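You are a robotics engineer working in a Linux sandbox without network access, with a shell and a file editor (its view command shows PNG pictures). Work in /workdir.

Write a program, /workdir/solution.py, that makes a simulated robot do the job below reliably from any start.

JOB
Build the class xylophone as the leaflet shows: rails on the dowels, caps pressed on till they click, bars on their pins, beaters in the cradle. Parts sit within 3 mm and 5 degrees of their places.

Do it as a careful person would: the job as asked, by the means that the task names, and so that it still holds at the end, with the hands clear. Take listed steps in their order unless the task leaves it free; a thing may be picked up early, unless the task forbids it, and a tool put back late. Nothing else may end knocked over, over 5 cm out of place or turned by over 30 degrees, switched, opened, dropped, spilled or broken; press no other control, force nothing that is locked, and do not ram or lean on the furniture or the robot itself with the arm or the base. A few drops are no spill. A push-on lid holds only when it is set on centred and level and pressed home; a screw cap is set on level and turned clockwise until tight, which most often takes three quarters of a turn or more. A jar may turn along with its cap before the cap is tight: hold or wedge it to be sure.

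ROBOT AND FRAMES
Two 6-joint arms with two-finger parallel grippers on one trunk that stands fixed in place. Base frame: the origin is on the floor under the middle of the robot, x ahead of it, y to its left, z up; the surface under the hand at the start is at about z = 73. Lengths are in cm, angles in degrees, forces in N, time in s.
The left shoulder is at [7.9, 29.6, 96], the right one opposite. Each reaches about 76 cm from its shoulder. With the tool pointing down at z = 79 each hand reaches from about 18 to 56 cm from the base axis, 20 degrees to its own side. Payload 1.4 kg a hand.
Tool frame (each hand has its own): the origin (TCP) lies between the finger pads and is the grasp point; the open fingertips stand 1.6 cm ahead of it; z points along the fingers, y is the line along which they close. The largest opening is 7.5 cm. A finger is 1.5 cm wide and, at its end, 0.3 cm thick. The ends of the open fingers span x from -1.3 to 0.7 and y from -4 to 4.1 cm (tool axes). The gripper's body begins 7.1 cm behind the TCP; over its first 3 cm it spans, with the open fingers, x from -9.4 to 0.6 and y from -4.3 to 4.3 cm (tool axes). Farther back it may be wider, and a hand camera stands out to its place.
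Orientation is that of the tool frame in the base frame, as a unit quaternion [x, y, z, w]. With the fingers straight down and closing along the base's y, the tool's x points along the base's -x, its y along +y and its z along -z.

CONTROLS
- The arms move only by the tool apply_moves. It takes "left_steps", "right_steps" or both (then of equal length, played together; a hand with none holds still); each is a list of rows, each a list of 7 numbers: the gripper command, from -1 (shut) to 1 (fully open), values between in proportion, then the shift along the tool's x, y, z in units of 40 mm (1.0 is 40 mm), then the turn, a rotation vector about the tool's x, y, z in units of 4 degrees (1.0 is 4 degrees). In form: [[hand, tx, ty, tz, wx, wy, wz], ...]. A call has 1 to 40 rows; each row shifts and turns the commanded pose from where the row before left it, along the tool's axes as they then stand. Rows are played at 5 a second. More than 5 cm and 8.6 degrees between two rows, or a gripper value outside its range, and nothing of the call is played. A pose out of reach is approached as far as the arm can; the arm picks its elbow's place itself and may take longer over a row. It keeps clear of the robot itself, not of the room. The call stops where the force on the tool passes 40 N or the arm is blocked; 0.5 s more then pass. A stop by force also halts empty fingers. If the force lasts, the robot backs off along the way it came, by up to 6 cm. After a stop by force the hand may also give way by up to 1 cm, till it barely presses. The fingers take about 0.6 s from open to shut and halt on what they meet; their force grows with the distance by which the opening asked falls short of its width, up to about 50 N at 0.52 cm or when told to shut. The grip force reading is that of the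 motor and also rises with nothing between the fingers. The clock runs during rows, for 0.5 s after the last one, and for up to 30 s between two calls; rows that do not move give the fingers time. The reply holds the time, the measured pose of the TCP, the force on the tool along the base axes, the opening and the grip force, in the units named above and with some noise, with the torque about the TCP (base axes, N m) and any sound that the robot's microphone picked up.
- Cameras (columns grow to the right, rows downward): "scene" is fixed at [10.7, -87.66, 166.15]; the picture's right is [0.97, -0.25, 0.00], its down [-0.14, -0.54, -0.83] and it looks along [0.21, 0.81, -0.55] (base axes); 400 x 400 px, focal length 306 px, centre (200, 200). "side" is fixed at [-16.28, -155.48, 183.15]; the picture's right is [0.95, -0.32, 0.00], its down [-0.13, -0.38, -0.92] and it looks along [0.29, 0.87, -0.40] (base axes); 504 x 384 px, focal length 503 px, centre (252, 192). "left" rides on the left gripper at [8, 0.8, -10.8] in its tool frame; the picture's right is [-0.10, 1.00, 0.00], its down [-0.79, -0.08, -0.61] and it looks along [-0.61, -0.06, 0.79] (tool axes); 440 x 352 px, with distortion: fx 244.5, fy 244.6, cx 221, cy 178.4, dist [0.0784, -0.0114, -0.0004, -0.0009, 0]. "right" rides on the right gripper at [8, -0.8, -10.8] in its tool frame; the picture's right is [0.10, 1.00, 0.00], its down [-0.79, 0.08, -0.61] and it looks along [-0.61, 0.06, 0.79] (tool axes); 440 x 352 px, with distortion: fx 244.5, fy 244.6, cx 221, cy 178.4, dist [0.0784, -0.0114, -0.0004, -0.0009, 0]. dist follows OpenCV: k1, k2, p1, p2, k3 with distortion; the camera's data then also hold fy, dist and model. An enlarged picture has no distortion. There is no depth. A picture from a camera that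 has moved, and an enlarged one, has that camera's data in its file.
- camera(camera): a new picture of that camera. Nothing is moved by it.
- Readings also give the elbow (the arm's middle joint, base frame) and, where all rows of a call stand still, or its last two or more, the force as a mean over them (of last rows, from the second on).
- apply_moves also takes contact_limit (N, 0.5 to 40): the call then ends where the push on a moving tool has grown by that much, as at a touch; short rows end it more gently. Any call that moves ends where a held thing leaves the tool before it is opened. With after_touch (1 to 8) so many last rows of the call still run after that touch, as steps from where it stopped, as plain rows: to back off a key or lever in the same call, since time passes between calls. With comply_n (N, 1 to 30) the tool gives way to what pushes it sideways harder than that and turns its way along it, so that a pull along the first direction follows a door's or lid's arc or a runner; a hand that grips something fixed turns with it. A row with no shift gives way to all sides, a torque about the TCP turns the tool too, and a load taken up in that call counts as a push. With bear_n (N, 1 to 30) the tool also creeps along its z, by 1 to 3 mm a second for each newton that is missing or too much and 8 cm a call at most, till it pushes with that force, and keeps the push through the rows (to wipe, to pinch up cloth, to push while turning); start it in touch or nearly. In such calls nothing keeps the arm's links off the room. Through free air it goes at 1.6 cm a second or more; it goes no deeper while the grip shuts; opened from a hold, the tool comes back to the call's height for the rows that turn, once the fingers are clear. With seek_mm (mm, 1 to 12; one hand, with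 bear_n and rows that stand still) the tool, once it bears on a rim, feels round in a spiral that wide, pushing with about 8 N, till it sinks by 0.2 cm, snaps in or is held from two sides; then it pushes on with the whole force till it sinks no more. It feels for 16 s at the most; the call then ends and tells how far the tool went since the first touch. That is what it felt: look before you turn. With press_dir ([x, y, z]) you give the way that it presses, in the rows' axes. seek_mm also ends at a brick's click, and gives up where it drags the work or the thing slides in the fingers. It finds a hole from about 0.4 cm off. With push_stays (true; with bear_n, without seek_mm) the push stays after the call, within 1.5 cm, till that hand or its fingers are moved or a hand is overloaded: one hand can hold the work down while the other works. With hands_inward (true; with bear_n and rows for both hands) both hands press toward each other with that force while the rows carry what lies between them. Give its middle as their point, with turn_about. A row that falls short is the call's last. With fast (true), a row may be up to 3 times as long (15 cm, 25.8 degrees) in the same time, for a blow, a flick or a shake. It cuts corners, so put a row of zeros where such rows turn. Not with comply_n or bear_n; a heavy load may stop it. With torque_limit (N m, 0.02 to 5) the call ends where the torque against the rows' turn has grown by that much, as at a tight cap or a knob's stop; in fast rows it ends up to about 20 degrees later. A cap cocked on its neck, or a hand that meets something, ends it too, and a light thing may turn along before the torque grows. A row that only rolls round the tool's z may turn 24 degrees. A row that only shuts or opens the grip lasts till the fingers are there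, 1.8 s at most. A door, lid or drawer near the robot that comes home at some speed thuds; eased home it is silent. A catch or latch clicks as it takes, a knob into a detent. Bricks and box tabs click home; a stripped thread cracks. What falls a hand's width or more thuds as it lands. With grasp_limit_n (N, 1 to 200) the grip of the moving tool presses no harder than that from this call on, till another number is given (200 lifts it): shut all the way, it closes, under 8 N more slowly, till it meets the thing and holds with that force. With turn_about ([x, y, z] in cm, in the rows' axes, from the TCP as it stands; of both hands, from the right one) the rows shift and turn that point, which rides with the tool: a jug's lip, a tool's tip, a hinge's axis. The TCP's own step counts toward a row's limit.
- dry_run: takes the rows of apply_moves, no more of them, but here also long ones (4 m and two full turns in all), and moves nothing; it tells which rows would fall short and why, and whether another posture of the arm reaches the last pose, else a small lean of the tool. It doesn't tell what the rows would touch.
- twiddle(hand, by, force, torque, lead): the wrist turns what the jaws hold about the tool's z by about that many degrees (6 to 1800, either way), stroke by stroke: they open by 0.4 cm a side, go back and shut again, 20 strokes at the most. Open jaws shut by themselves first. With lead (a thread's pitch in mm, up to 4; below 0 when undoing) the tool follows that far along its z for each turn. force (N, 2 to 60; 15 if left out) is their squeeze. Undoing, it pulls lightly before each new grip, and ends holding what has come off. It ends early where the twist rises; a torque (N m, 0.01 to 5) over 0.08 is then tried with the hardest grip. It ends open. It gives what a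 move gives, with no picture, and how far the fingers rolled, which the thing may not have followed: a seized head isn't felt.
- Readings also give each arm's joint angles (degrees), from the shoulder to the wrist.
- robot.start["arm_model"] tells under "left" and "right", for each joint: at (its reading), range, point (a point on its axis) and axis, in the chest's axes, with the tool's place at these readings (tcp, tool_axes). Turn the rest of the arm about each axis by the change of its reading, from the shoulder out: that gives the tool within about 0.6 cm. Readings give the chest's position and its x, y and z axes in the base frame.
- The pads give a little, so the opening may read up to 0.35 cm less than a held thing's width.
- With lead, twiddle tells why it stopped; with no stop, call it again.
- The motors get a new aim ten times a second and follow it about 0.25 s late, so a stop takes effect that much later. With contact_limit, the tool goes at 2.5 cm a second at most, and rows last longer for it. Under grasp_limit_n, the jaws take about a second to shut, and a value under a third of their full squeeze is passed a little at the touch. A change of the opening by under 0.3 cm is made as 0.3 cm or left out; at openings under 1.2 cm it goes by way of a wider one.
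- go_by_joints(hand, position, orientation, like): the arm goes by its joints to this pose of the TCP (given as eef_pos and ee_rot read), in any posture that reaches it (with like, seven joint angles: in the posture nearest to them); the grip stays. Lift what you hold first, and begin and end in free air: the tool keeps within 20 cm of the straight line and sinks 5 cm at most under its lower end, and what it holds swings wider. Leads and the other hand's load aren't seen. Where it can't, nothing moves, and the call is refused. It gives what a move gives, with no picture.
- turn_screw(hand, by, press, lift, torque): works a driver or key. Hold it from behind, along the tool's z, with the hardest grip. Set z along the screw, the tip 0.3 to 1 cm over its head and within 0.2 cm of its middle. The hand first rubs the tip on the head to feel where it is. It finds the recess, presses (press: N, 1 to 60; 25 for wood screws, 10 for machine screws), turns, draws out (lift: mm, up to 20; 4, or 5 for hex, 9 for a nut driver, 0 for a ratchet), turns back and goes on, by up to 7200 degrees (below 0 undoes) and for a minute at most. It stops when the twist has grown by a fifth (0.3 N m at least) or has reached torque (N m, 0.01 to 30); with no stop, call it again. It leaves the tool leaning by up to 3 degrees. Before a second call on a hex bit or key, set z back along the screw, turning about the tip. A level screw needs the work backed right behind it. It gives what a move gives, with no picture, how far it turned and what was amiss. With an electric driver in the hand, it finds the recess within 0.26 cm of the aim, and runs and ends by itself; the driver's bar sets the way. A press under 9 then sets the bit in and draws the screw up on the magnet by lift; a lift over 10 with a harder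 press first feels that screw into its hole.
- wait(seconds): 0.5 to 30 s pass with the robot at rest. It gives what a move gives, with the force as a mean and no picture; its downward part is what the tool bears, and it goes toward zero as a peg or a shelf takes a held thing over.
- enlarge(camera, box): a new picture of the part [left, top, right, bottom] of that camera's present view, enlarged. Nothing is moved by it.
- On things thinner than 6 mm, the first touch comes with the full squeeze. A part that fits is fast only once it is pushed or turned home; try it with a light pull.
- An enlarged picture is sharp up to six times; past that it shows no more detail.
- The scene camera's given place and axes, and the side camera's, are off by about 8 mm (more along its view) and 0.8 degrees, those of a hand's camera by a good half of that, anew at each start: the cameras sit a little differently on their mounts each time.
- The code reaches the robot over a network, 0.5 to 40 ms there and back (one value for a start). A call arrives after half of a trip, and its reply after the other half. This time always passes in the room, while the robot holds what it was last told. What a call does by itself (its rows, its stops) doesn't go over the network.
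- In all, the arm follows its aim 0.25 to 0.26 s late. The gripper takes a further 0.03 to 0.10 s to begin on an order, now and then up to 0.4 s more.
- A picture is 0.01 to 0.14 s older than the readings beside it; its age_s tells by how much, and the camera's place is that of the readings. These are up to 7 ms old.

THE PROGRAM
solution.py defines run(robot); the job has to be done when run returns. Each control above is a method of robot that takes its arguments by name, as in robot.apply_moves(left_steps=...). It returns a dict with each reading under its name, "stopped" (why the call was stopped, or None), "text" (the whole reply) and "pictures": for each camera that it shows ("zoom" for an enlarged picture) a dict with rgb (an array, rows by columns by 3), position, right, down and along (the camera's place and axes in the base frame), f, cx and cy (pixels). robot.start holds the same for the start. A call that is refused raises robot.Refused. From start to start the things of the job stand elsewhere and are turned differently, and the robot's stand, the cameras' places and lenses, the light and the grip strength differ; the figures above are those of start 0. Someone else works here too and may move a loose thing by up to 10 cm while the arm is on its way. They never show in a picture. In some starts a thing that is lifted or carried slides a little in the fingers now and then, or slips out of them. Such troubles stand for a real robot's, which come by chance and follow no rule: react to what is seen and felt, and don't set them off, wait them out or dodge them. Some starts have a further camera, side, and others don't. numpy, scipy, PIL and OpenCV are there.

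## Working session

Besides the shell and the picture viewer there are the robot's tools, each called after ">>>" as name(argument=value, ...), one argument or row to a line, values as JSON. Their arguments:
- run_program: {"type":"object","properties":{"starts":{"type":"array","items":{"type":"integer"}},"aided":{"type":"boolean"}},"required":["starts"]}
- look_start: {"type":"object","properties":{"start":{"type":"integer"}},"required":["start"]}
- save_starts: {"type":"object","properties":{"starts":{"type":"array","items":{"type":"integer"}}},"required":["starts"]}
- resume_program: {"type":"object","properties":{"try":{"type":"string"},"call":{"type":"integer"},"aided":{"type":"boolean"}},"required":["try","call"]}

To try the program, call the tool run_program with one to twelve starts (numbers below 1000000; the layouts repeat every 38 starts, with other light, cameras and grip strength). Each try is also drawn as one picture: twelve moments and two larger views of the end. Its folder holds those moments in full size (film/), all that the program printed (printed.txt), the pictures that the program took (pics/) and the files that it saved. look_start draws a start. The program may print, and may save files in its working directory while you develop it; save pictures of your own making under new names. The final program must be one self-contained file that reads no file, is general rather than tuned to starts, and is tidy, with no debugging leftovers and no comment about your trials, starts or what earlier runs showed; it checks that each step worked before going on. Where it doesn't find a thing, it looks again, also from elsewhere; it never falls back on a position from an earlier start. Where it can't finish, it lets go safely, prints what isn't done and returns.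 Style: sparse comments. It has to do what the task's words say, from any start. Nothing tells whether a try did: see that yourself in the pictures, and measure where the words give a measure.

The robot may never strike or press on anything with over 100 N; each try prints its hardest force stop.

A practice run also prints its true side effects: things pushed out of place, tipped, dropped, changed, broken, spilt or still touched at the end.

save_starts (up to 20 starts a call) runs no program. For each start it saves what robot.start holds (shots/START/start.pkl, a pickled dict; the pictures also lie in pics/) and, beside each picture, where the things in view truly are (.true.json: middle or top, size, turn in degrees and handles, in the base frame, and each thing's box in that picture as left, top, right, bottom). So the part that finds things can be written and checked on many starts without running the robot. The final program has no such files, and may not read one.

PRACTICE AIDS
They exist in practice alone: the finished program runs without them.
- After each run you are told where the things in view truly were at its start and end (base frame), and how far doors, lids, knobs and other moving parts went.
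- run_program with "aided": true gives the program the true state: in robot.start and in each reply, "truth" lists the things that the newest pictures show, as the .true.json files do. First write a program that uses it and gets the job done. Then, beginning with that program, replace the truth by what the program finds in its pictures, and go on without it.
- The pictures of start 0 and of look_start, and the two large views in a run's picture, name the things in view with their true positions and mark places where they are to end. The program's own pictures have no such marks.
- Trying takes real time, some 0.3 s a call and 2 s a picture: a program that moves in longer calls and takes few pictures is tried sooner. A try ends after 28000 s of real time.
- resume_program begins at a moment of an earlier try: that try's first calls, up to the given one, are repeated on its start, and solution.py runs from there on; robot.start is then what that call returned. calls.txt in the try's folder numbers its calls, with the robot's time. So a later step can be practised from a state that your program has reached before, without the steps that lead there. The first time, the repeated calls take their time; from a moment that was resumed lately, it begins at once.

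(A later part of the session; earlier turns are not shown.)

```bash
cd /workdir; cat src/a_kin.py src/d_arm.py
```

```text
"""Builds the class xylophone: rails, caps, bars, beaters. Lengths in cm, angles in radians."""
import contextlib
import functools
import itertools
from collections import namedtuple

import cv2
import numpy as np
from scipy import ndimage
from scipy.linalg import block_diag
from scipy.spatial import ConvexHull, cKDTree
from scipy.spatial.transform import Rotation

DEG = np.pi / 180
X, Y, Z = np.eye(3)


# ---------------------------------------------------------------- poses

def rot(v):
    return cv2.Rodrigues(np.asarray(v, float))[0]


def rotvec(R):
    return Rotation.from_matrix(R[:3, :3]).as_rotvec()


def pose(p=(0, 0, 0), R=None):
    T = np.eye(4)
    T[:3, 3] = p
    if R is not None:
        T[:3, :3] = R
    return T


def inv(T):
    return np.linalg.inv(T)


def apply(T, P):
    return np.asarray(P, float) @ T[:3, :3].T + T[:3, 3]


def flat(x, y, z, yaw=0.0):
    return pose((x, y, z), rot(Z * yaw))


def shifted(T, d):
    return pose(T[:3, 3] + d, T[:3, :3])


def nudged(T, d):
    """T shifted by d[:3] and turned about its own origin by d[3:], both in the outer axes."""
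    return pose(T[:3, 3] + d[:3], rot(d[3:]) @ T[:3, :3])


def diff(A, B):
    """The d with nudged(B, d) == A."""
    return np.r_[A[:3, 3] - B[:3, 3], rotvec(A[:3, :3] @ B[:3, :3].T)]


def straight(A, B, pace=1.5):
    """Poses from A to B, without A."""
    d = diff(B, A)
    n = int(np.ceil(max(np.linalg.norm(d[:3]) / pace, np.linalg.norm(d[3:]) / (5 * DEG)) - 1e-6))
    return [nudged(A, d * (i + 1) / n) for i in range(n)]


def spread(shifts, degrees, T=np.eye(4)):
    """A covariance of shifts along and turns about the axes of T."""
    root = block_diag(T[:3, :3], T[:3, :3]) * np.r_[np.ones(3) * shifts, np.ones(3) * degrees * DEG]
    return root @ root.T


def yaw_of(T):
    return np.arctan2(T[1, 0], T[0, 0])


def wrap(a, period=2 * np.pi):
    return (a + period / 2) % period - period / 2


def unit(v):
    return v / np.maximum(np.linalg.norm(v, axis=-1, keepdims=True), 1e-12)


def tool(p, yaw=0.0, pitch=0.0):
    """Fingers down, leaning ahead by pitch, the whole turned by yaw; they close level."""
    return pose(p, rot(Z * yaw) @ rot(-Y * pitch) @ np.diag([-1.0, 1, -1]))


# ---------------------------------------------------------------- arm kinematics

UPPER, FORE, BEND, WRIST = 26.4, np.hypot(24.5, 6), np.arctan2(6, 24.5), 7.4
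TCP = np.array([4.4, 0, 16.63])
Q_LOW = np.array([-148, -88, -64, -88, -88, -118]) * DEG
Q_HIGH = np.array([148, 118, 69, 88, 88, 118]) * DEG
AXES = np.array([Z, Y, Y, Y, -Z, X])
LINKS = np.array([(2, 0, 0), (0, 0, UPPER), (24.5, 0, 6), (WRIST, 0, 0), (0, 0, 0), (TCP[2], 0, -TCP[0])])


def fk(side, q, axes=False):
    """Tool pose of the arm on this side (+1 left), or a stack of them; with axes also each joint's point and axis."""
    p, R, points, dirs = np.array([6.0, 30.0 * side, 96.0]), np.eye(3), [], []
    for angle, axis, link in zip(np.moveaxis(q, -1, 0)[..., None, None], AXES, LINKS):
        points.append(p)
        dirs.append(R @ axis)
        along = np.outer(axis, axis)
        R = R @ (along + np.cos(angle) * (np.eye(3) - along) + np.sin(angle) * np.cross(np.eye(3), axis))
        p = p + R @ link
    T = np.zeros(q.shape[:-1] + (4, 4))
    T[..., :3, :3], T[..., :3, 3], T[..., 3, 3] = R @ np.array([Z, Y, -X]), p, 1
    return (T, np.array(points), np.array(dirs)) if axes else T


def jacobian(side, q):
    T, points, dirs = fk(side, q, True)
    return np.vstack([np.cross(dirs, T[:3, 3] - points).T, dirs.T])


def ik(side, T):
    """Joint angles for a tool pose, or a stack of them; beyond the arm's length the elbow comes out straight."""
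    R = T[..., :3, :3]
    x, y, z = np.moveaxis(T[..., :3, 3] - R @ TCP - (6, 30 * side, 96), -1, 0)
    swing = np.arctan2(y, x)
    R, c, s = np.moveaxis(R, (-2, -1), (0, 1)), np.cos(swing), np.sin(swing)
    out, across, up = c * R[0] + s * R[1], c * R[1] - s * R[0], R[2]
    dip, turn = np.arctan2(-up[2], out[2]), -np.arcsin(np.clip(across[2], -1, 1))
    c, s = np.cos(dip), np.sin(dip)
    roll = np.arctan2(s * out[1] + c * up[1], np.sin(turn) * (c * out[1] - s * up[1]) + np.cos(turn) * across[1])
    r, h = np.hypot(x, y) - 2 - WRIST * c, z + WRIST * s
    bend = np.arccos(np.clip((r * r + h * h - UPPER ** 2 - FORE ** 2) / (2 * UPPER * FORE), -1, 1))
    shoulder = np.arctan2(r, h) - np.arctan2(FORE * np.sin(bend), UPPER + FORE * np.cos(bend))
    elbow = bend - np.pi / 2 + BEND
    return np.stack([swing, shoulder, elbow, dip - shoulder - elbow, turn, roll], -1)


def gravity(q):
    """Roughly what the arm's weight does at joints 2 to 5."""
    upper, fore, dip = np.moveaxis(np.cumsum(q[..., 1:4], -1), -1, 0)
    wrist = (1.1 + 0.7 * np.cos(q[..., 4])) * np.cos(dip)
    elbow = wrist + 4.9 * np.cos(fore) + 1.2 * np.sin(fore)
    return np.stack([elbow + 8.4 * np.sin(upper), elbow, wrist, -0.7 * np.sin(dip) * np.sin(q[..., 4])], -1)


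def slack(side, q):
    """How far (radians) the arm stays from its joints' ends and from the plate it stands on; below 0 out of reach."""
    points = np.array([(8, 0.8 * side, -10.8), (0.6, 2.2, 0.8), (0.6, -2.2, 0.8), (1, 6, -8.6), (1, -6, -8.6),
                       (-9, 4.7, -8), (-9, -4.7, -8)])
    front, top = np.array([(19.2, 87.2)] + [(17.9, 87)] * 2 + [(15.5, 91)] * 2 + [(18.7, 90.4)] * 2).T
    x, y, z = np.moveaxis(fk(side, q)[..., :3, :] @ np.c_[points, np.ones(7)].T, -2, 0)
    room = np.minimum(np.maximum(x - front, z - top).min(-1), np.hypot(x[..., 0] - 6, y[..., 0] - 30 * side) - 10.7)
    return np.minimum(np.minimum(q - Q_LOW, Q_HIGH - q).min(-1), room / 7)


# ---------------------------------------------------------------- an arm

class Trouble(Exception):
    """A step didn't go as planned."""


class Calibration:
    """What separates an arm's readings from its true pose, learnt from its pictures by a Kalman filter."""

    OFFSET, SAG, BASE, HAND, LOCAL, PLAY = slice(0, 6), slice(6, 10), slice(10, 16), slice(16, 22), slice(22, 28), 28
    BACKLASH, CENTRE, ROUGHNESS = 0.18 * DEG, pose((40, 0, 78)), spread(0.05, 0.12)

    def __init__(self, side):
        self.side, self.x = side, np.zeros(29)
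        self.x[self.SAG] = np.array([0.03, 0.08, 0.33, 0.2]) * DEG
        self.P = block_diag(spread(2.5 * DEG, 2.5), np.diag(np.array([0.1, 0.15, 0.3, 0.3]) * DEG) ** 2,
                            spread((3, 3, 0.8), (1, 1, 3)), spread(0.12, 0.5), self.ROUGHNESS, self.BACKLASH ** 2)

    def base(self, x):
        return nudged(self.CENTRE, x[self.BASE]) @ inv(self.CENTRE)

    def tool(self, q, x=None):
        x = self.x if x is None else x
        link = q + x[self.OFFSET]
        link[1:5] += x[self.SAG] * gravity(link)
        link[0] += x[self.PLAY]
        return nudged(self.base(x) @ fk(self.side, link) @ nudged(np.eye(4), x[self.HAND]), x[self.LOCAL])

    def joints(self, T):
        """The readings at which the tool is truly at T (or a stack of poses), the swing's play left out."""
        x, T = self.x, T.copy()
        T[..., :3, 3] -= x[self.LOCAL][:3]
        T[..., :3, :3] = rot(-x[self.LOCAL][3:]) @ T[..., :3, :3]
        link = ik(self.side, inv(self.base(x)) @ T @ inv(nudged(np.eye(4), x[self.HAND])))
        link[..., 1:5] -= x[self.SAG] * gravity(link)
        return link - x[self.OFFSET]

    def slope(self, q):
        T = self.tool(q)
        return np.array([diff(self.tool(q, self.x + d), T) for d in 1e-4 * np.eye(29)]).T / 1e-4

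    def doubt(self, q):
        H = self.slope(q)
        return H @ self.P @ H.T

    def follow(self, before, after):
        """A move takes up the swing's play, and leaves behind what was learnt about that one spot."""
        step, keep, fresh = after - before, np.ones(29), np.zeros((29, 29))
        way = np.linalg.norm(step)
        keep[self.LOCAL] = near = np.exp(-way / 0.3)
        fresh[self.LOCAL, self.LOCAL] = (1 - near ** 2) * self.ROUGHNESS
        keep[self.PLAY] = loose = np.exp(-way / 0.05 - abs(step[0]) / self.BACKLASH)
        fresh[self.PLAY, self.PLAY] = (1 - loose ** 2) * (0.5 * self.BACKLASH) ** 2
        self.x[self.LOCAL] *= near
        self.x[self.PLAY] = np.clip(self.x[self.PLAY] - step[0], -self.BACKLASH, self.BACKLASH)
        self.P = self.P * np.outer(keep, keep) + fresh

    def surprise(self, q, T, info):
        d = diff(T, self.tool(q))
        return d @ np.linalg.solve(np.eye(6) + info @ (self.doubt(q) + spread(0.08, 0.2)), info @ d)

    def learn(self, q, T, info):
        """Takes in that the tool was seen at T; a surprise is mostly put down to this one spot."""
        info = np.linalg.solve(np.eye(6) + info @ spread(0.02, 0.05), info)
        if self.surprise(q, T, info) > 20:
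            d = diff(T, self.tool(q))
            self.P[self.LOCAL, self.LOCAL] += np.outer(d, d) + spread(0.1, 0.25)
        start = self.x.copy()
        for _ in range(2):
            H = self.slope(q)
            gain = self.P @ H.T @ np.linalg.solve(np.eye(6) + info @ H @ self.P @ H.T, info)
            self.x = start + gain @ (diff(T, self.tool(q)) + H @ (self.x - start))
        self.P = self.P - gain @ H @ self.P
        self.P = (self.P + self.P.T) / 2


class Arm:
    """Moves one tool to true poses, against the sag, friction and play of its joints."""

    STIFFNESS = np.array([8000, 8000, 8000, 2000, 2000, 2000])
    JERK = np.array([0.1, 0.25, 0.2, 0.25, 0.1, 0.1]) * DEG
    LAGS = np.array([[-0.3, -0.62, -0.7, -0.35, -0.3, -0.3], [0.3, 0.7, 0.35, 0.5, 0.3, 0.3]]) * DEG
    SUBSETS = np.array(list(itertools.product((0, 1), repeat=6)))

    def __init__(self, robot, hand):
        self.robot, self.hand, self.side = robot, hand, 1 if hand == "left" else -1
        self.cal, self.q, self.holds, self.grip = Calibration(self.side), None, None, None
        self.clicked = False
        self.note(robot.start)
        self.aim, self.opening, self.sense = self.q.copy(), self.gap, np.ones(6)
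        self.lags = self.LAGS.copy()
        self.lens = robot.start["pictures"][hand]
        self.mount = self.eye = inv(fk(self.side, self.q)) @ Picture(self.lens).read
        self.anchor()

    @property
    def T(self):
        return self.cal.tool(self.q)

    def track(self, q, read):
        """Refines joint angles by the tool's pose; both are read coarsely rounded."""
        weight = 1 / np.array([0.008] * 3 + [0.04 * DEG] * 3)
        J = weight[:, None] * jacobian(self.side, q)
        q = q + np.linalg.solve(J.T @ J + np.eye(6) / (0.04 * DEG) ** 2, J.T @ (weight * diff(read, fk(self.side, q))))
        if self.q is not None:
            self.cal.follow(self.q, q)
        self.q = q

    def note(self, reply):
        own = {key.split("_", 1)[1]: value for key, value in reply.items() if key.startswith(self.hand + "_")}
        self.angles = list(own["joint angles"])
        q = (np.delete(self.angles, 2) - (0, 0, 90, 0, 90, 0)) * np.where((0, 1, 1, 1, 0, 0), 1, -self.side) * DEG
        self.track(q, pose(own["eef_pos"], Rotation.from_quat(own["ee_rot"]).as_matrix()))
        self.gap, self.force = own["finger_gap"], np.array(own.get("mean force", own["ft_force"]))
        self.clicked |= any(sound in reply.get("heard", "") for sound in ("snap", "click"))

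    def slack(self, T):
        return slack(self.side, self.cal.joints(T))

    def photo(self, point=None, zoom=1.0):
        """A picture from the hand's camera, enlarged about a point."""
        size = np.array(self.lens["rgb"].shape[1::-1], float)
        middle = half = size / 2
        if point is not None:
            half, seen = half / zoom, apply(inv(self.T @ self.eye), point)
            middle = self.lens["f"] * seen[:2] / max(seen[2], 1) + (self.lens["cx"], self.lens["cy"])
            middle = np.clip(middle, half, size - half)
        box = np.r_[middle - half, middle + half].tolist()
        pic = Picture(self.robot.enlarge(camera=self.hand, box=box)["pictures"]["zoom"])
        self.track(self.q, pic.read @ inv(self.mount))
        return pic

    def play(self, aims, rest=0):
        """Sends joint aims as rows."""
        aims = list(aims) + [aims[-1]] * rest
        hand = float(np.clip(self.opening / 3.75 - 1, -1, 1))
        while aims:
            rows = []
            while aims and len(rows) < 40:
                D = inv(fk(self.side, self.aim)) @ fk(self.side, aims[0])
                parts = int(max(np.linalg.norm(D[:3, 3]) / 4.5, np.linalg.norm(rotvec(D)) / (8 * DEG))) + 1
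                aim = aims.pop(0) if parts == 1 else self.aim + (aims[0] - self.aim) / parts
                D, self.aim = inv(fk(self.side, self.aim)) @ fk(self.side, aim), aim
                rows.append([hand, *(D[:3, 3] / 4).tolist(), *(rotvec(D) / DEG / 4).tolist()])
            reply = self.robot.apply_moves(**{self.hand + "_steps": rows})
            self.note(reply)
            short = [key for key in reply if "out of reach" in key]
            if reply["stopped"] or short:
                self.aim = self.q.copy()
                if "commanded pose is now the measured one" not in reply["text"]:
                    self.anchor()
                raise Trouble(reply["stopped"] or f"the {self.hand} hand fell short at {reply[short[0]]}")

    def anchor(self):
        """Rows only add to the robot's command, so this sets it outright to the present aim."""
        T = fk(self.side, self.aim)
        try:
            self.note(self.robot.go_by_joints(hand=self.hand, position=T[:3, 3].tolist(), like=self.angles,
                                              orientation=Rotation.from_matrix(T[:3, :3]).as_quat().tolist()))
        except self.robot.Refused:
            pass

    def swing(self, goal):
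        """Goes by the joints, high over everything."""
        self.aim = self.cal.joints(goal)
        self.anchor()
        self.settle()

    def settle(self):
        for _ in range(6):
            before = self.q
            self.note(self.robot.wait(seconds=0.5))
            if np.abs(self.q - before).max() < 0.1 * DEG:
                return

    def fingers(self, opening):
        if 0.03 < abs(opening - self.opening) < 0.35:
            self.fingers(opening + 0.7)
        self.opening = opening
        self.play([self.aim], 1)

    def lag(self, sense):
        return np.where(sense > 0, self.lags[1], self.lags[0])

    def run(self, path):
        """Follows true poses, one a row, with each joint's aim ahead by its friction."""
        aims, last = [], self.q
        for q in self.cal.joints(np.array(path)):
            self.sense = np.where(np.abs(q - last) > 0.05 * DEG, np.sign(q - last), self.sense)
            last = q
            aims.append(q + self.lag(self.sense) + np.eye(6)[0] * self.sense[0] * self.cal.BACKLASH)
        self.play(aims, 1)

    def line(self, goal, pace=1.5):
        self.run(straight(self.T, goal, pace) or [goal])

    def ascent(self, T, height, pace=1.5):
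        """Poses from T up to that height: straight up as far as the arm reaches, and on from there by the shoulder."""
        path = [T] + straight(T, shifted(T, Z * max(height - T[2, 3], 0)), pace)
        q = self.cal.joints(np.array(path))
        good = 1 + np.cumprod(slack(self.side, q[1:]) > min(slack(self.side, q[0]), 1 * DEG)).sum()
        radius = np.hypot(T[0, 3] - 6, T[1, 3] - 30 * self.side)
        for k in range(good, len(path)):
            turn = (path[k][2, 3] - path[good - 1][2, 3]) / radius
            wrist = np.clip(Q_HIGH[3] - 2 * DEG - q[good - 1, 3], 0, turn)
            path[k] = self.cal.tool(q[good - 1] + (0, -turn, 0, wrist, 0, 0))
        return path

    def rise(self, by):
        self.run(self.ascent(self.T, self.T[2, 3] + by, 0.7)[1:])

    def step(self, goal, free=True):
        """One short move. Joints that would have to start by a hair jump instead, so others stand in for them."""
        weight = 1 / np.array([0.03, 0.03, 0.15, 0.35 * DEG, 0.35 * DEG, 0.15 * DEG])
        J, d = weight[:, None] * jacobian(self.side, self.q), weight * diff(goal, self.T)
        some = J * self.SUBSETS[:, None]
        moves = np.linalg.solve(some.transpose(0, 2, 1) @ some + np.eye(6) / (3 * DEG) ** 2, (d @ some)[..., None])[..., 0]
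        smooth = moves * self.sense > 0.2 * DEG
        noise = np.where(smooth, 0.07 * DEG, self.JERK) * np.linalg.norm(J, axis=0) * self.SUBSETS
        idle = (moves @ J[2] - d[2] / 2) * d[2] < -0.1
        best = np.argmin(((moves @ J.T - d) ** 2 + noise ** 2).sum(1) + 1000 * idle)
        move, active, before = moves[best], self.SUBSETS[best] > 0, self.q
        self.sense = np.where(active, np.sign(move), self.sense)
        move[0] += active[0] * (self.sense[0] * self.cal.BACKLASH + self.cal.x[self.cal.PLAY])
        resting = self.lags.mean(0) + 0.3 * (self.lag(self.sense) - self.lags.mean(0))
        self.play([before + move + np.where(active, self.lag(self.sense), resting)])
        miss = before + move - self.q
        if free:
            for j in np.flatnonzero(active):
                self.lags[int(self.sense[j] > 0), j] += 0.4 * np.clip(miss[j], -0.3 * DEG, 0.3 * DEG)
            self.lags = self.lags.clip(self.LAGS - 0.4 * DEG, self.LAGS + 0.4 * DEG)

    def lower(self, goal, pace=0.4, free=True):
        """Goes down to goal in short steps; tells whether nothing was in the way."""
        stuck = 0
        for _ in range(25):
            height = self.T[2, 3] - goal[2, 3]
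            self.step(shifted(goal, Z * height * (1 - 1 / max(round(height / pace), 1))), free)
            left = self.T[2, 3] - goal[2, 3]
            stuck = stuck + 1 if height - left < 0.08 else 0
            if left < 0.15 or stuck > 1 + free:
                return left < 0.3
        return False

    def bear(self, force, spot=None):
        """Aims so far beyond where the tool is (or the spot) that the joints' springs give this force."""
        q = self.q if spot is None else self.cal.joints(spot) - np.eye(6)[0] * self.cal.x[self.cal.PLAY]
        torque = force @ jacobian(self.side, q)[:3]
        aim = q + self.lags.mean(0) + torque / self.STIFFNESS
        self.play([self.aim + (aim - self.aim) * (i + 1) / 3 for i in range(3)], 2)
```

```bash
cd /workdir; cat dev/dbg.py dev/mock.py dev/t44.py dev/t47.py; sed -n '/def match/,$p' tmp/src_v1/g_eyes.py
```

```text
import pickle,time,traceback,os
np.set_printoptions(precision=2,suppress=True,linewidth=200)
SN=open('snaps.pkl','wb');LOG=open('log.txt','w');STATE=dict(t=0,n=0,calls=0,truth={},last=[]);SAVE=[]
def log(*a):
    print('[%d %.0f]'%(STATE['calls'],STATE['t']),*a,file=LOG,flush=True)
class Spy:
    def __init__(s,r): s.r=r;s.start=r.start;s.Refused=r.Refused;s.take(r.start)
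    def take(s,r):
        STATE['t']=r.get('time',STATE['t'])
        if r.get('truth'): STATE['last']=r['truth']
        odd={k:v for k,v in r.items() if not k.startswith(('left_','right_','chest','time','text','pictures','truth','arm_model')) and 'times; it has' not in k and 'joints allow' not in k and 'head pan' not in k and not(k=='stopped' and v is None)}
        odd.pop('stops so far',0)
        if odd: log('   REPLY',odd)
    def __getattr__(s,n):
        f=getattr(s.r,n)
        def g(**k):
            STATE['calls']+=1;r=f(**k);s.take(r);return r
        return g
def d6(d): return '%s %s'%(d[:3],d[3:]/DEG)
def overlay(pic,C,group,others,im=None,col=(0,255,0)):
    im=np.ascontiguousarray(pic.rgb[:,:,::-1]).copy() if im is None else im
    V=inv(C);P,n,st=outline(pic,[(a,V@T) for a,T in group],[(a,V@T) for a,T in others],5)
    for (u,v),k in zip(pic.project(P),st.any(1)): cv2.circle(im,(int(u*8+.5),int(v*8+.5)),4,col if k else (255,255,0),-1,cv2.LINE_AA,3)
    return im
def tr(part,T):
    """truth minus estimate of the part's middle"""
    lo=np.min([s.low for s in part.shape],0);hi=np.max([s.high for s in part.shape],0);c=apply(T,(lo+hi)/2)
    ts=[t for t in STATE['last'] if part.kind in t['name'].split()]
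    if not ts: return ''
    t=min(ts,key=lambda t:np.linalg.norm(np.array(t['centre'])-c))
    return 'truth-est %s yaw %.0f/%.1f tilt %s'%(np.array(t['centre'])-c,t['yaw'],yaw_of(T)/DEG,t['tilt'])
def wrapm(cls,name):
    def deco(f):
        old=getattr(cls,name)
        setattr(cls,name,lambda s,*a,**k:f(old,s,*a,**k))
    return deco
_Match=Match
class Match(_Match):
    def __init__(s,*a):
        _Match.__init__(s,*a);STATE['match']=s
@wrapm(Eyes,'find_arm')
def _(old,s,arm,pics):
    snap=pickle.dumps(dict(truth=STATE['last'],call=STATE['calls'],side=arm.side,cal=(arm.cal.x,arm.cal.P),q=arm.q,eye=arm.eye,gap=arm.gap,grip=arm.grip,holds=s.kit.parts.index(arm.holds) if arm.holds else None,kit=s.kit.T,parts=[(p.T,p.fitted) for p in s.kit.parts],pics=[(p.f,p.centre,p.read[:3,3]) for p in pics]));SN.write(snap);SN.flush()
    T=arm.T;ok=old(s,arm,pics);m=STATE['match']
    log('  reg',arm.hand[0],'OK' if ok else 'FAIL','%.2f/%d'%(m.share,m.count),d6(diff(arm.T,T)),'sd',np.sqrt(np.diag(arm.cal.doubt(arm.q)))[:3]);STATE['pics']=pics
    if not ok: shot(s,arm,pics,None,None,'regfail')
    return ok
def shot(s,arm,pics,part,T,tag):
    ims=[]
    for p in pics:
        im=overlay(p,arm.T@arm.eye,s.kit.landmarks(),s.hand(arm,arm.T)+s.kit.others(arm.holds))
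        if part: im=overlay(p,arm.T@arm.eye,[(part.shape,T)],s.kit.landmarks()+s.kit.others(part,arm.holds)+s.hand(arm,arm.T,False),im,(255,0,255))
        ims.append(im)
    im=np.hstack(ims);n='%04d_%s'%(STATE['calls'],tag);cv2.putText(im,n,(4,345),0,.5,(0,255,255),1);cv2.imwrite('v'+n+'.jpg',im)
@wrapm(Eyes,'either')
def _(old,s,arm,pics,part,T,*a):
    F,sh=old(s,arm,pics,part,T,*a);tag='held' if arm.holds is part else 'lying'
    log('  see',tag,part.kind,'%.2f/%d'%(sh,STATE['match'].count),d6(diff(F,T)),'box',apply(inv(s.kit.T),F[:3,3]),'tilt %.1f'%(np.arccos(min(1,F[2,2]))/DEG));shot(s,arm,pics,part,F,tag+'_'+part.kind)
    return F,sh
@wrapm(Arm,'step')
def _(old,s,goal,*a):
    q=s.q;old(s,goal,*a);log('     step z %.2f'%s.T[2,3],d6(diff(s.T,goal)),'F',s.force.round(0),'| aim',(s.aim-q)/DEG,'went',(s.q-q)/DEG)
@wrapm(Arm,'bear')
def _(old,s,f,*a):
    old(s,f,*a);log('     bear',f,s.T[:3,3],'F',s.force,'gap',s.gap,'CLICK' if s.clicked else '')
@wrapm(Arm,'fingers')
def _(old,s,o):
    old(s,o);log('  fingers %.2f -> %.2f'%(o,s.gap))
@wrapm(Job,'pick')
def _(old,s,part,m):
    T=part.T@m.grip;log('PICK',part.kind,m.arm.hand,'at',part.T[:3,3],'pitch %.0f yaw %.0f cost %.1f open %.1f'%(np.arcsin(-T[2,0])/DEG,np.arctan2(-T[0,1],T[1,1])/DEG,m.cost,m.spares.sum()),'to',m.target[:3,3]);return old(s,part,m)
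@wrapm(Job,'put_on')
def _(old,s,arm,T):
    log('PUT',arm.holds.kind,apply(inv(s.kit.T),T[:3,3]));return old(s,arm,T)
@wrapm(Job,'set_down')
def _(old,s,arm,T):
    log('SET',arm.holds.kind,apply(inv(s.kit.T),T[:3,3]));STATE['notes'].append('set');return old(s,arm,T)
STATE['notes']=[]
def _ti(s,*a):
    Exception.__init__(s,*a);log('TROUBLE',*a);STATE['notes'].append('[%d %s]'%(STATE['calls'],str(a[0]).replace('the ','')[:46]))
Trouble.__init__=_ti
@wrapm(Job,'look_at')
def _(old,s,p,*a):
    log('LOOK',apply(inv(s.kit.T),p),*a);old(s,p,*a);STATE['looks']=STATE.get('looks',0)+1;log('   missing',[q.kind for q in s.kit.parts if q.T is None])
@wrapm(Part,'lose')
def _(old,s,*a):
    log('LOSE',s.kind);STATE['notes'].append('lose '+s.kind);old(s,*a)
@wrapm(Eyes,'find_camera')
def _(old,s,arm):
    r=old(s,arm);log('eye',arm.hand,'%.2f'%r[0],d6(diff(r[1],arm.mount)));return r
@wrapm(Job,'fit')
def _(old,s,kind,place):
    STATE['notes'].append(kind[:3]+'@%d'%STATE['calls']);old(s,kind,place)
_run=run
def run(robot):
    t0=time.time()
    try: _run(Spy(robot))
    except Exception: print('CRASH',traceback.format_exc(-1)[-330:]);log(traceback.format_exc())
    finally: print(' '.join(STATE['notes']),'| looks',STATE.get('looks'),'real %.0f'%(time.time()-t0))
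JL=open('joints.txt','w')
@wrapm(Arm,'note')
def _(old,s,r):
    q=s.q;old(s,r);h=s.hand+'_'
    if q is not None: JL.write(' '.join('%.5f'%v for v in np.r_[STATE['calls'],s.side,r['time'],s.holds is not None,q,s.aim,s.q,r[h+'ft_force'],r[h+'moment'],r[h+'joint angles'],r[h+'eef_pos'],r[h+'ee_rot']])+'\n');JL.flush()
"""offline smoke test: python3 mock.py LAYOUT [setup-code]; runs /workdir/solution.py (built with dbg) in tmp/mockK"""
import sys,os,pickle,time,traceback
os.environ['OMP_NUM_THREADS']='1'
sys.path.insert(0,'/workdir/dev')
from load import *
from truth import truth
from fake import kit_from
load(globals(),'f')
def grad(P,ax):
    a=np.roll(P,-1,ax)-P;b=np.roll(a,1,ax);return np.where(((a*a).sum(-1)<(b*b).sum(-1))[...,None],a,b)
class Mock:
    class Refused(Exception): pass
    def __init__(s,k):
        s.start=pickle.load(open(f'/workdir/shots/{k}/start.pkl','rb'));s.kit=kit_from(globals(),truth(k));s.t=0;s.A={};rng=np.random.default_rng(k);s.hook=None;s.heard=''
        free=iter([(-9,25),(-12,-27),(-14,33)])
        for p in s.kit.parts:
            if p.T is None: p.T=s.kit.T@flat(*next(free),0)
        for p in s.kit.parts:
            if p.kind=='beater': p.shape[0].rgb=p.shape[0].rgb*.8
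        s.places=[(kind,s.kit.T@T) for kind,T in s.kit.steps()]
        for h in('left','right'):
            a=Arm.__new__(Arm);a.hand=h;a.side=1 if h=='left' else -1;a.q=None;a.clicked=False;a.cal=Calibration(a.side);a.note(s.start)
            a.cal.x[:6]=rng.normal(size=6)*1.2*DEG;a.cmd=fk(a.side,a.q);a.lens=s.start['pictures'][h];a.mount=inv(a.cmd)@Picture(a.lens).read;a.holds=None;s.A[h]=a
    def reply(s):
        r=dict(stopped=None,text='',time=s.t,pictures={})
        if s.heard: r['heard']=s.heard;s.heard=''
        for h,a in s.A.items():
            T=fk(a.side,a.q);an=a.q/DEG*np.where((0,1,1,1,0,0),1,-a.side)+(0,0,90,0,90,0)
            r.update({h+'_eef_pos':T[:3,3].round(2).tolist(),h+'_ee_rot':Rotation.from_matrix(T[:3,:3]).as_quat().round(3).tolist(),h+'_ft_force':[0,0,0],h+'_moment':[0,0,0],h+'_finger_gap':a.gap,h+'_joint angles':np.insert(an,2,0).round(1).tolist()})
        return r
    def place(s,p,T):
        for kind,P in s.places:
            if kind==p.kind:
                for G in P@p.turns:
                    m=p.misses(T,G)
                    if np.abs(m[:,:2]).max()<.4 and np.abs(m[:,2]).max()<p.guide and (p.kind!='cap' or T[2,2]>.9): return G
    def depth(s,a,q):
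        p=a.holds;T=a.cal.tool(q)@inv(a.grip);G=s.place(p,T)
        return G[2,3]-T[2,3] if G is not None else -np.percentile(s.relief.gaps(T,p.cloud[:,None]),1)
    def move(s,a):
        aim=ik(a.side,a.cmd)
        if slack(a.side,aim)<-3*DEG: print('MOCK out of reach',a.hand,aim/DEG)
        q=np.clip(a.q,aim-Arm.LAGS[1],aim-Arm.LAGS[0]);p=a.holds
        if p and s.depth(a,q)>max(0,s.depth(a,a.q))+1e-3:
            d=s.depth(a,q)
            if d>.6 and a.cal.tool(q)[2,3]>a.T[2,3]-.2: print('MOCK bump',p.kind,a.T[:3,3])
            if p.kind=='cap' and d>1.2 and not p.fitted and s.place(p,a.T@inv(a.grip)) is not None: p.fitted=True;s.heard='snap'
            q=a.cal.joints(shifted(a.T,-Z*max(0,-s.depth(a,a.q)))) if s.depth(a,a.q)<-.05 else a.q
        a.q=q
        if p: p.T=a.T@inv(a.grip)
        elif s.relief.gaps(a.T,hand_cloud(round(a.gap,1)))<-.3 and a.T[2,3]>82: print('MOCK hand hits',a.hand,a.T[:3,3])
        if s.hook: s.hook(s,a)
    def jaws(s,a,o):
        if a.holds:
            if o>a.gap+.15:
                p=a.holds;a.holds=None;G=s.place(p,p.T);a.gap=o
                if G is not None: p.T=shifted(G,np.r_[.3*(p.T-G)[:2,3],0])
                else:
                    d=s.relief.gaps(p.T,p.cloud);p.T=shifted(p.T,-Z*d)
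                    if d>.5: print('MOCK drop',p.kind,d)
                s.relief=Relief(s.kit.obstacles())
            return
        for p in s.kit.parts:
            P=apply(inv(a.T)@p.T,np.vstack([x.edges[:,0] for x in p.shape]));m=(np.abs(P[:,0]+.3)<1)&(P[:,2]>0)&(P[:,2]<1.7)&(np.abs(P[:,1])<a.gap/2+.1)
            if m.any() and o<np.ptp(P[m,1])-.2 and np.ptp(P[m,1])>.5:
                p.T=a.T@pose(-Y*(P[m,1].max()+P[m,1].min())/2)@inv(a.T)@p.T;a.holds=p;a.grip=inv(p.T)@a.T;a.gap=np.ptp(P[m,1])-.1;s.relief=Relief(s.kit.obstacles(p));return
        a.gap=o
    def apply_moves(s,left_steps=None,right_steps=None):
        a=s.A['left' if left_steps else 'right'];rows=np.array(left_steps or right_steps);assert len(rows)<=40 and np.abs(rows[:,0]).max()<=1
        for r in rows:
            assert np.linalg.norm(r[1:4])<1.25 and np.linalg.norm(r[4:])<2.15
            s.jaws(a,(r[0]+1)*3.75);a.cmd=a.cmd@pose(r[1:4]*4,rot(r[4:]*4*DEG));s.move(a);s.t+=.2
        s.t+=.5;return s.reply()
    def go_by_joints(s,hand,position,orientation,like):
        a=s.A[hand];a.cmd=pose(position,Rotation.from_quat(orientation).as_matrix());s.move(a);return s.reply()
    def wait(s,seconds): s.t+=seconds;return s.reply()
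    def enlarge(s,camera,box):
        a=s.A[camera];L=a.lens;k=440/(box[2]-box[0]);R=fk(a.side,a.q)@a.mount;C=a.T@a.mount
        d=dict(rgb=np.zeros((352,440,3),np.uint8),f=L['f']*k,cx=(L['cx']-box[0])*k,cy=(L['cy']-box[1])*k,position=R[:3,3].round(2),right=R[:3,0].round(4),down=R[:3,1].round(4),along=R[:3,2].round(4))
        pic=Picture(d);v,u=np.mgrid[.5:352:2,.5:440:2];rays=pic.rays(np.c_[u.ravel(),v.ravel()]);g=round(a.gap,1)
        sc=s.kit.obstacles()+[(fingertips(g)+hand_shade(g,False),a.T),([block((-15,16.4),(-48,48),(83,86),'hand')],np.eye(4))]
        de,w=cast([(b,inv(C)@T) for b,T in sc],rays);rgb=np.array([x.rgb for b,_ in sc for x in b]+[(120,120,120)])[w].reshape(176,220,3)
        P=apply(C,rays*np.minimum(de,500)[:,None]).reshape(176,220,3);n=np.abs(unit(np.cross(grad(P,0),grad(P,1))))
        d['rgb']=cv2.resize((rgb*(n@(.62,.72,1)/n.sum(-1).clip(.1))[...,None]).clip(0,255).astype(np.uint8),(440,352),interpolation=cv2.INTER_LINEAR)
        return dict(stopped=None,text='',pictures=dict(zoom=d))
if __name__=='__main__':
    k=int(sys.argv[1]);m=Mock(k);kit=m.kit
    if len(sys.argv)>2: exec(sys.argv[2])
    m.relief=Relief(kit.obstacles());d='/workdir/tmp/mock%d'%k;os.system('rm -rf %s;mkdir -p %s'%(d,d));os.chdir(d)
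    import runpy
    runpy.run_path('/workdir/solution.py')['run'](m)
    print('not in place:',[p.kind for p in kit.parts if m.place(p,p.T) is None])
from replay import *
import multiprocessing as mp
D=pickle.load(open('/workdir/tmp/drops.pkl','rb'));R={}
def centre(part,T):
    lo=np.min([s.low for s in part.shape],0);hi=np.max([s.high for s in part.shape],0);return apply(T,(lo+hi)/2)
def one(k):
    x=D[k];r=R.setdefault(x['run'],None) or Run(x['run']);R[x['run']]=r;t=x['t'];out=[]
    for c in x['calls'][:3]:
        e,a,pics=r.at(c);part=e.kit.parts[x['idx']];part.T=None;a.holds=None;t0=time.time();e.scores=[0];e.marks=None
        T,sh=e.detect(a,pics,part);dt=time.time()-t0;P=apply(e.kit.T,np.array(t['centre'])-x['origin'])
        tt=t['tilt'] if x['kind']!='beater' else abs(90-t['tilt'])
        if T is None: err=None;im=pics[0].rgb[:,:,::-1].copy()
        else:
            tilt=np.arccos(np.clip(T[2,2],-1,1))/DEG;d=np.linalg.norm(centre(part,T)-P);dtl=abs(tilt-tt)
            err=(d,dtl,min(dtl,abs(180-tilt-tt)),tilt)
            z=a.photo(P,4.5 if x['kind']=='cap' else 1.6);im=overlay(z,a.T@a.eye,[(part.shape,T)],e.kit.obstacles(part)+e.hand(a,a.T),None,(255,0,255))
        cv2.putText(im,'%d T%d'%(k,tt)+(' %.2f d%.1f t%d'%(sh,err[0],err[3]) if err else ''),(4,30),0,.9,(0,255,255),2)
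        out.append((sh,err,dt,im,e.marks))
        if sh>.72 and (err[0]<3 or x['kind'] not in('cap',)): break
    return k,out
if __name__=='__main__':
    g=sys.argv[1];ks=[int(v) for v in sys.argv[2:]] or [k for k,x in enumerate(D) if x['t'] and x['t']['centre'][2]>60 and (x['kind'] if x['kind'] not in BARS else 'bar')==g]
    res=mp.Pool(2).map(one,ks,6);bad=[];n=dict(ok=0,flip=0,off=0,miss=0);ds=[];MK=[]
    for k,out in res:
        sh,err,dt,im,mk=out[-1] if out[-1][0]>.72 else max(out,key=lambda o:o[0])
        cls='miss' if sh<=.72 else 'off' if err[0]>.6 or err[2]>15 else 'flip' if err[1]>25 else 'ok';n[cls]+=1
        MK.append('%d:T%d %s'%(k,D[k]['t']['tilt'],None if mk is None else np.round(np.r_[mk[0],mk[1]],2)))
        if cls=='ok': ds.append(err[0])
        if cls!='ok' or len(sys.argv)>2: print(k,cls,'T%d'%D[k]['t']['tilt'],' | '.join('%.2f '%o[0]+('d%.1f t%d'%(o[1][0],o[1][3]) if o[1] else '-') for o in out));bad.append(im)
    print(n,'first look',sum(len(o)==1 for _,o in res),'d median %.2f'%np.median(ds),'time %.1f'%np.mean([o[2] for _,out in res for o in out]))
    if os.environ.get('MK'): print(' '.join(MK))
    if bad: sheet(bad[:25],5,scale=.6)
from replay import *
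import multiprocessing as mp
def centre(part,T):
    lo=np.min([s.low for s in part.shape],0);hi=np.max([s.high for s in part.shape],0);return apply(T,(lo+hi)/2)
D=pickle.load(open('/workdir/tmp/drops.pkl','rb'));O={x['run']:x['origin'] for x in D}
def one(name):
    r=Run(name);L=open(r.d+'log.txt').read().split('\n');end=next(int(l.split()[0][1:]) for l in L if '] PICK' in l);state=None;out=[];t0=time.time();n=0
    snaps=[s for s in r.snaps if s['call']<end];looks=[int(l.split()[0][1:]) for l in L if '] LOOK' in l and int(l.split()[0][1:])<end]
    ts={str(np.round(t['centre'],0)):t for s in snaps for t in s['truth'] if 'yaw' in t}.values()
    for c in looks[:6]:
        s=next((s for s in snaps if s['call']>c),None)
        if s is None: continue
        e,a,pics=r.make(s);n+=1
        for i,p in enumerate(e.kit.parts): p.T=state[i] if state else None
        e.scan(a,pics)
        for i,p in enumerate(e.kit.parts):
            if state and state[i] is not None and p.T is not state[i]: out.append('LOST '+p.kind)
        state=[p.T for p in e.kit.parts]
    for p in e.kit.parts:
        if p.T is None: out.append('-'+p.kind);continue
        c=apply(inv(e.kit.T),centre(p,p.T));tt=[t for t in ts if p.kind in t['name'].split() and 'lead' not in t['name']]
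        t=min(tt,key=lambda t:np.linalg.norm(t['centre']-O[name]-c));d=t['centre']-O[name]-c;tilt=np.arccos(min(p.T[2,2],1))/DEG
        dy=wrap((t['yaw']+90*(p.kind in BARS)-90*(p.kind=='beater'))*DEG-yaw_of(inv(e.kit.T)@p.T),np.pi)/DEG*(p.kind!='cap')
        if np.linalg.norm(d)>.45 or abs(tilt-t['tilt']*(p.kind!='beater'))>4 or abs(dy)>2: out.append('%s%s t%d/%d y%.1f'%(p.kind,d.round(1),tilt,t['tilt'],dy))
    return '%s %.1fs/look %s'%(name[-3:],(time.time()-t0)/n,' '.join(out))
for r in mp.Pool(2).imap(one,sys.argv[1:] or list(O)): print(r,flush=True)
    def match(self, arm, pics, part, T, cov):
        """The part's pose near T that suits the pictures best, and the share of its outline seen there."""
        held = part is arm.holds
        others = self.kit.landmarks() + self.kit.others(part, arm.holds) + self.hand(arm, arm.T, not held)
        pivot = apply(arm.T, Z * PAD) if held else apply(T, part.mark)
        match = Match(pics, arm.T @ arm.eye, [(part.shape, T)], others, pivot, cov)
        if part.rolls is not None:
            axis = T[:3, :3] @ part.rolls
            match.shift[3:] -= (match.shift[3:] @ axis) * axis
        return match.moved(T), match.share * (match.count >= 10)

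    def either(self, arm, pics, part, T, likely, possible):
        """Matches with the likely spread, and with the wider one if that leaves doubt."""
        found, share = self.match(arm, pics, part, T, likely)
        if share < 0.8:
            other, _ = self.match(arm, pics, part, T, possible)
            other, better = self.match(arm, pics, part, other, 0.2 * possible)
            if better > share + 0.1 and (part is arm.holds or self.kit.bears(part, other)):
                return other, better
        return found, share

    def patches(self, arm, pic, part):
        """For each patch of the part's colour that nothing known explains, a list of the poses that it suggests."""
        camera = arm.T @ arm.eye
        expected, ground = render(pic, camera, self.kit.obstacles(part) + self.hand(arm, arm.T))
        free = ~ndimage.binary_dilation(np.isin(expected, part.shades + ["hand"]), iterations=3)
        mask = ndimage.binary_fill_holes(coloured(pic, expected, part.colour) & free & ~np.isin(expected, ("", "paper")))
        rays = pic.rays(np.indices(pic.size).T.astype(float)) @ camera[:3, :3].T
        size = (ground - camera[2, 3]) / np.minimum(rays[..., 2], -0.01) / pic.f
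        core = ndimage.distance_transform_edt(mask) * size > 0.45
        labels, count = ndimage.label(ndimage.binary_closing(mask, iterations=2) if part.kind == "rail" else core)

        def visible(P):
            uv = pic.project(apply(inv(camera), P))
            return pic.inside(uv, 1) and free[int(uv[1]), int(uv[0])]

        for pixels in (labels == k + 1 for k in range(count)):
            if part.kind != "rail":
                pixels = mask & (ndimage.distance_transform_edt(~pixels) * size < 0.55)
            levels, counts = np.unique(ground[pixels].round(1), return_counts=True)
            guesses = []
            for level in levels[np.argsort(-counts)[:2]] if pixels.sum() > 20 else ():
                P = camera[:3, 3] + rays[pixels] * (level + part.patch[2] - camera[2, 3]) / rays[pixels][:, 2:]
                if 17 < P[:, 0].mean() < 85:
                    guesses += self.kit.guesses(part, P, visible)
            if guesses:
                yield guesses

    def detect(self, arm, pics, part):
        """The part's likeliest pose anywhere in the first picture, and the share of its outline seen there."""
        best = None, 0
        for guesses in self.patches(arm, pics[0], part):
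            close = pics[:1] + ([arm.photo(apply(guesses[0], part.mark), 4.5)] if part.patch[0] < 3 else [])
            for T in guesses:
                found = self.either(arm, close, part, T, *part.doubts(T))
                best = max(best, found, key=lambda f: f[1] - 0.1 * (f is found and T is not guesses[0]))
                if best[1] > 0.85:
                    return best
        return best

    def gone(self, arm, pic, part):
        """Whether the picture plainly shows the part's spot, with neither its colour nor its outline."""
        camera, scene = arm.T @ arm.eye, self.kit.obstacles(part) + self.hand(arm, arm.T)
        mark = apply(part.T, part.mark)
        if not pic.inside(pic.project(apply(inv(camera), mark)), 10) or unit(mark - camera[:3, 3])[2] > -0.6:
            return False
        expected, heights = render(pic, camera, scene + [(part.shape, part.T)])
        own = np.isin(expected, part.shades) & (heights > render(pic, camera, scene)[1])
        own &= ~ndimage.binary_dilation(expected == "hand", iterations=6)
        near = ndimage.binary_dilation(coloured(pic, expected, part.colour), iterations=4)
        if own.sum() < 100 or near[own].mean() > 0.4:
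            return False
        return self.match(arm, [pic], part, part.T, part.doubts(part.T)[0])[1] < 0.5

    def scan(self, arm, pics, least=0.78):
        """Forgets the loose parts that have gone from their spots, and looks for all whose poses are unknown."""
        parts, absent = [p for p in self.kit.parts if not p.fitted and p is not arm.holds], set()
        for part in parts:
            if part.T is not None and self.gone(arm, pics[0], part):
                part.lose()
        for part in parts:
            if part.T is None and part.kind not in absent:
                T, share = self.detect(arm, pics, part)
                if share > least:
                    part.T = T
                else:
                    absent.add(part.kind)

    def see_lying(self, arm, part, around=False):
        """Looks at a part where it is thought to lie, or also around; tells whether it is seen."""
        pics = self.look(arm, apply(part.T, part.mark))
        T, share = self.either(arm, pics, part, part.T, spread((0.3, 0.3, 0.08), (0.5, 0.5, 3)), spread((1, 1, 0.4), 6))
        if around and share < 0.8:
            T, share = max((T, share), self.detect(arm, pics, part), key=lambda found: found[1] + 0.1 * (found[0] is T))
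        if share > 0.55:
            part.T = T
        if around:
            self.scan(arm, pics)
        return share > 0.55 and part.T is not None

    def see_held(self, arm, target):
        """Looks at how the part sits between the fingers, and at its target; tells whether it is held."""
        part, point = arm.holds, apply(arm.T, Z * PAD)
        if part.kind == "rail":
            point = min(apply(target, part.keys + Z * 2), key=lambda key: np.linalg.norm(key - point))
        pics = self.look(arm, point)
        likely, possible = spread((0.08, 0.06, 0.08), (0.7, 1.2, 0.7), arm.T), spread((0.6, 0.1, 0.6), (2, 12, 2), arm.T)
        T, share = self.either(arm, pics, part, arm.T @ inv(arm.grip), likely, possible)
        if share > 0.5:
            arm.grip = inv(T) @ arm.T
        return share > 0.5
```

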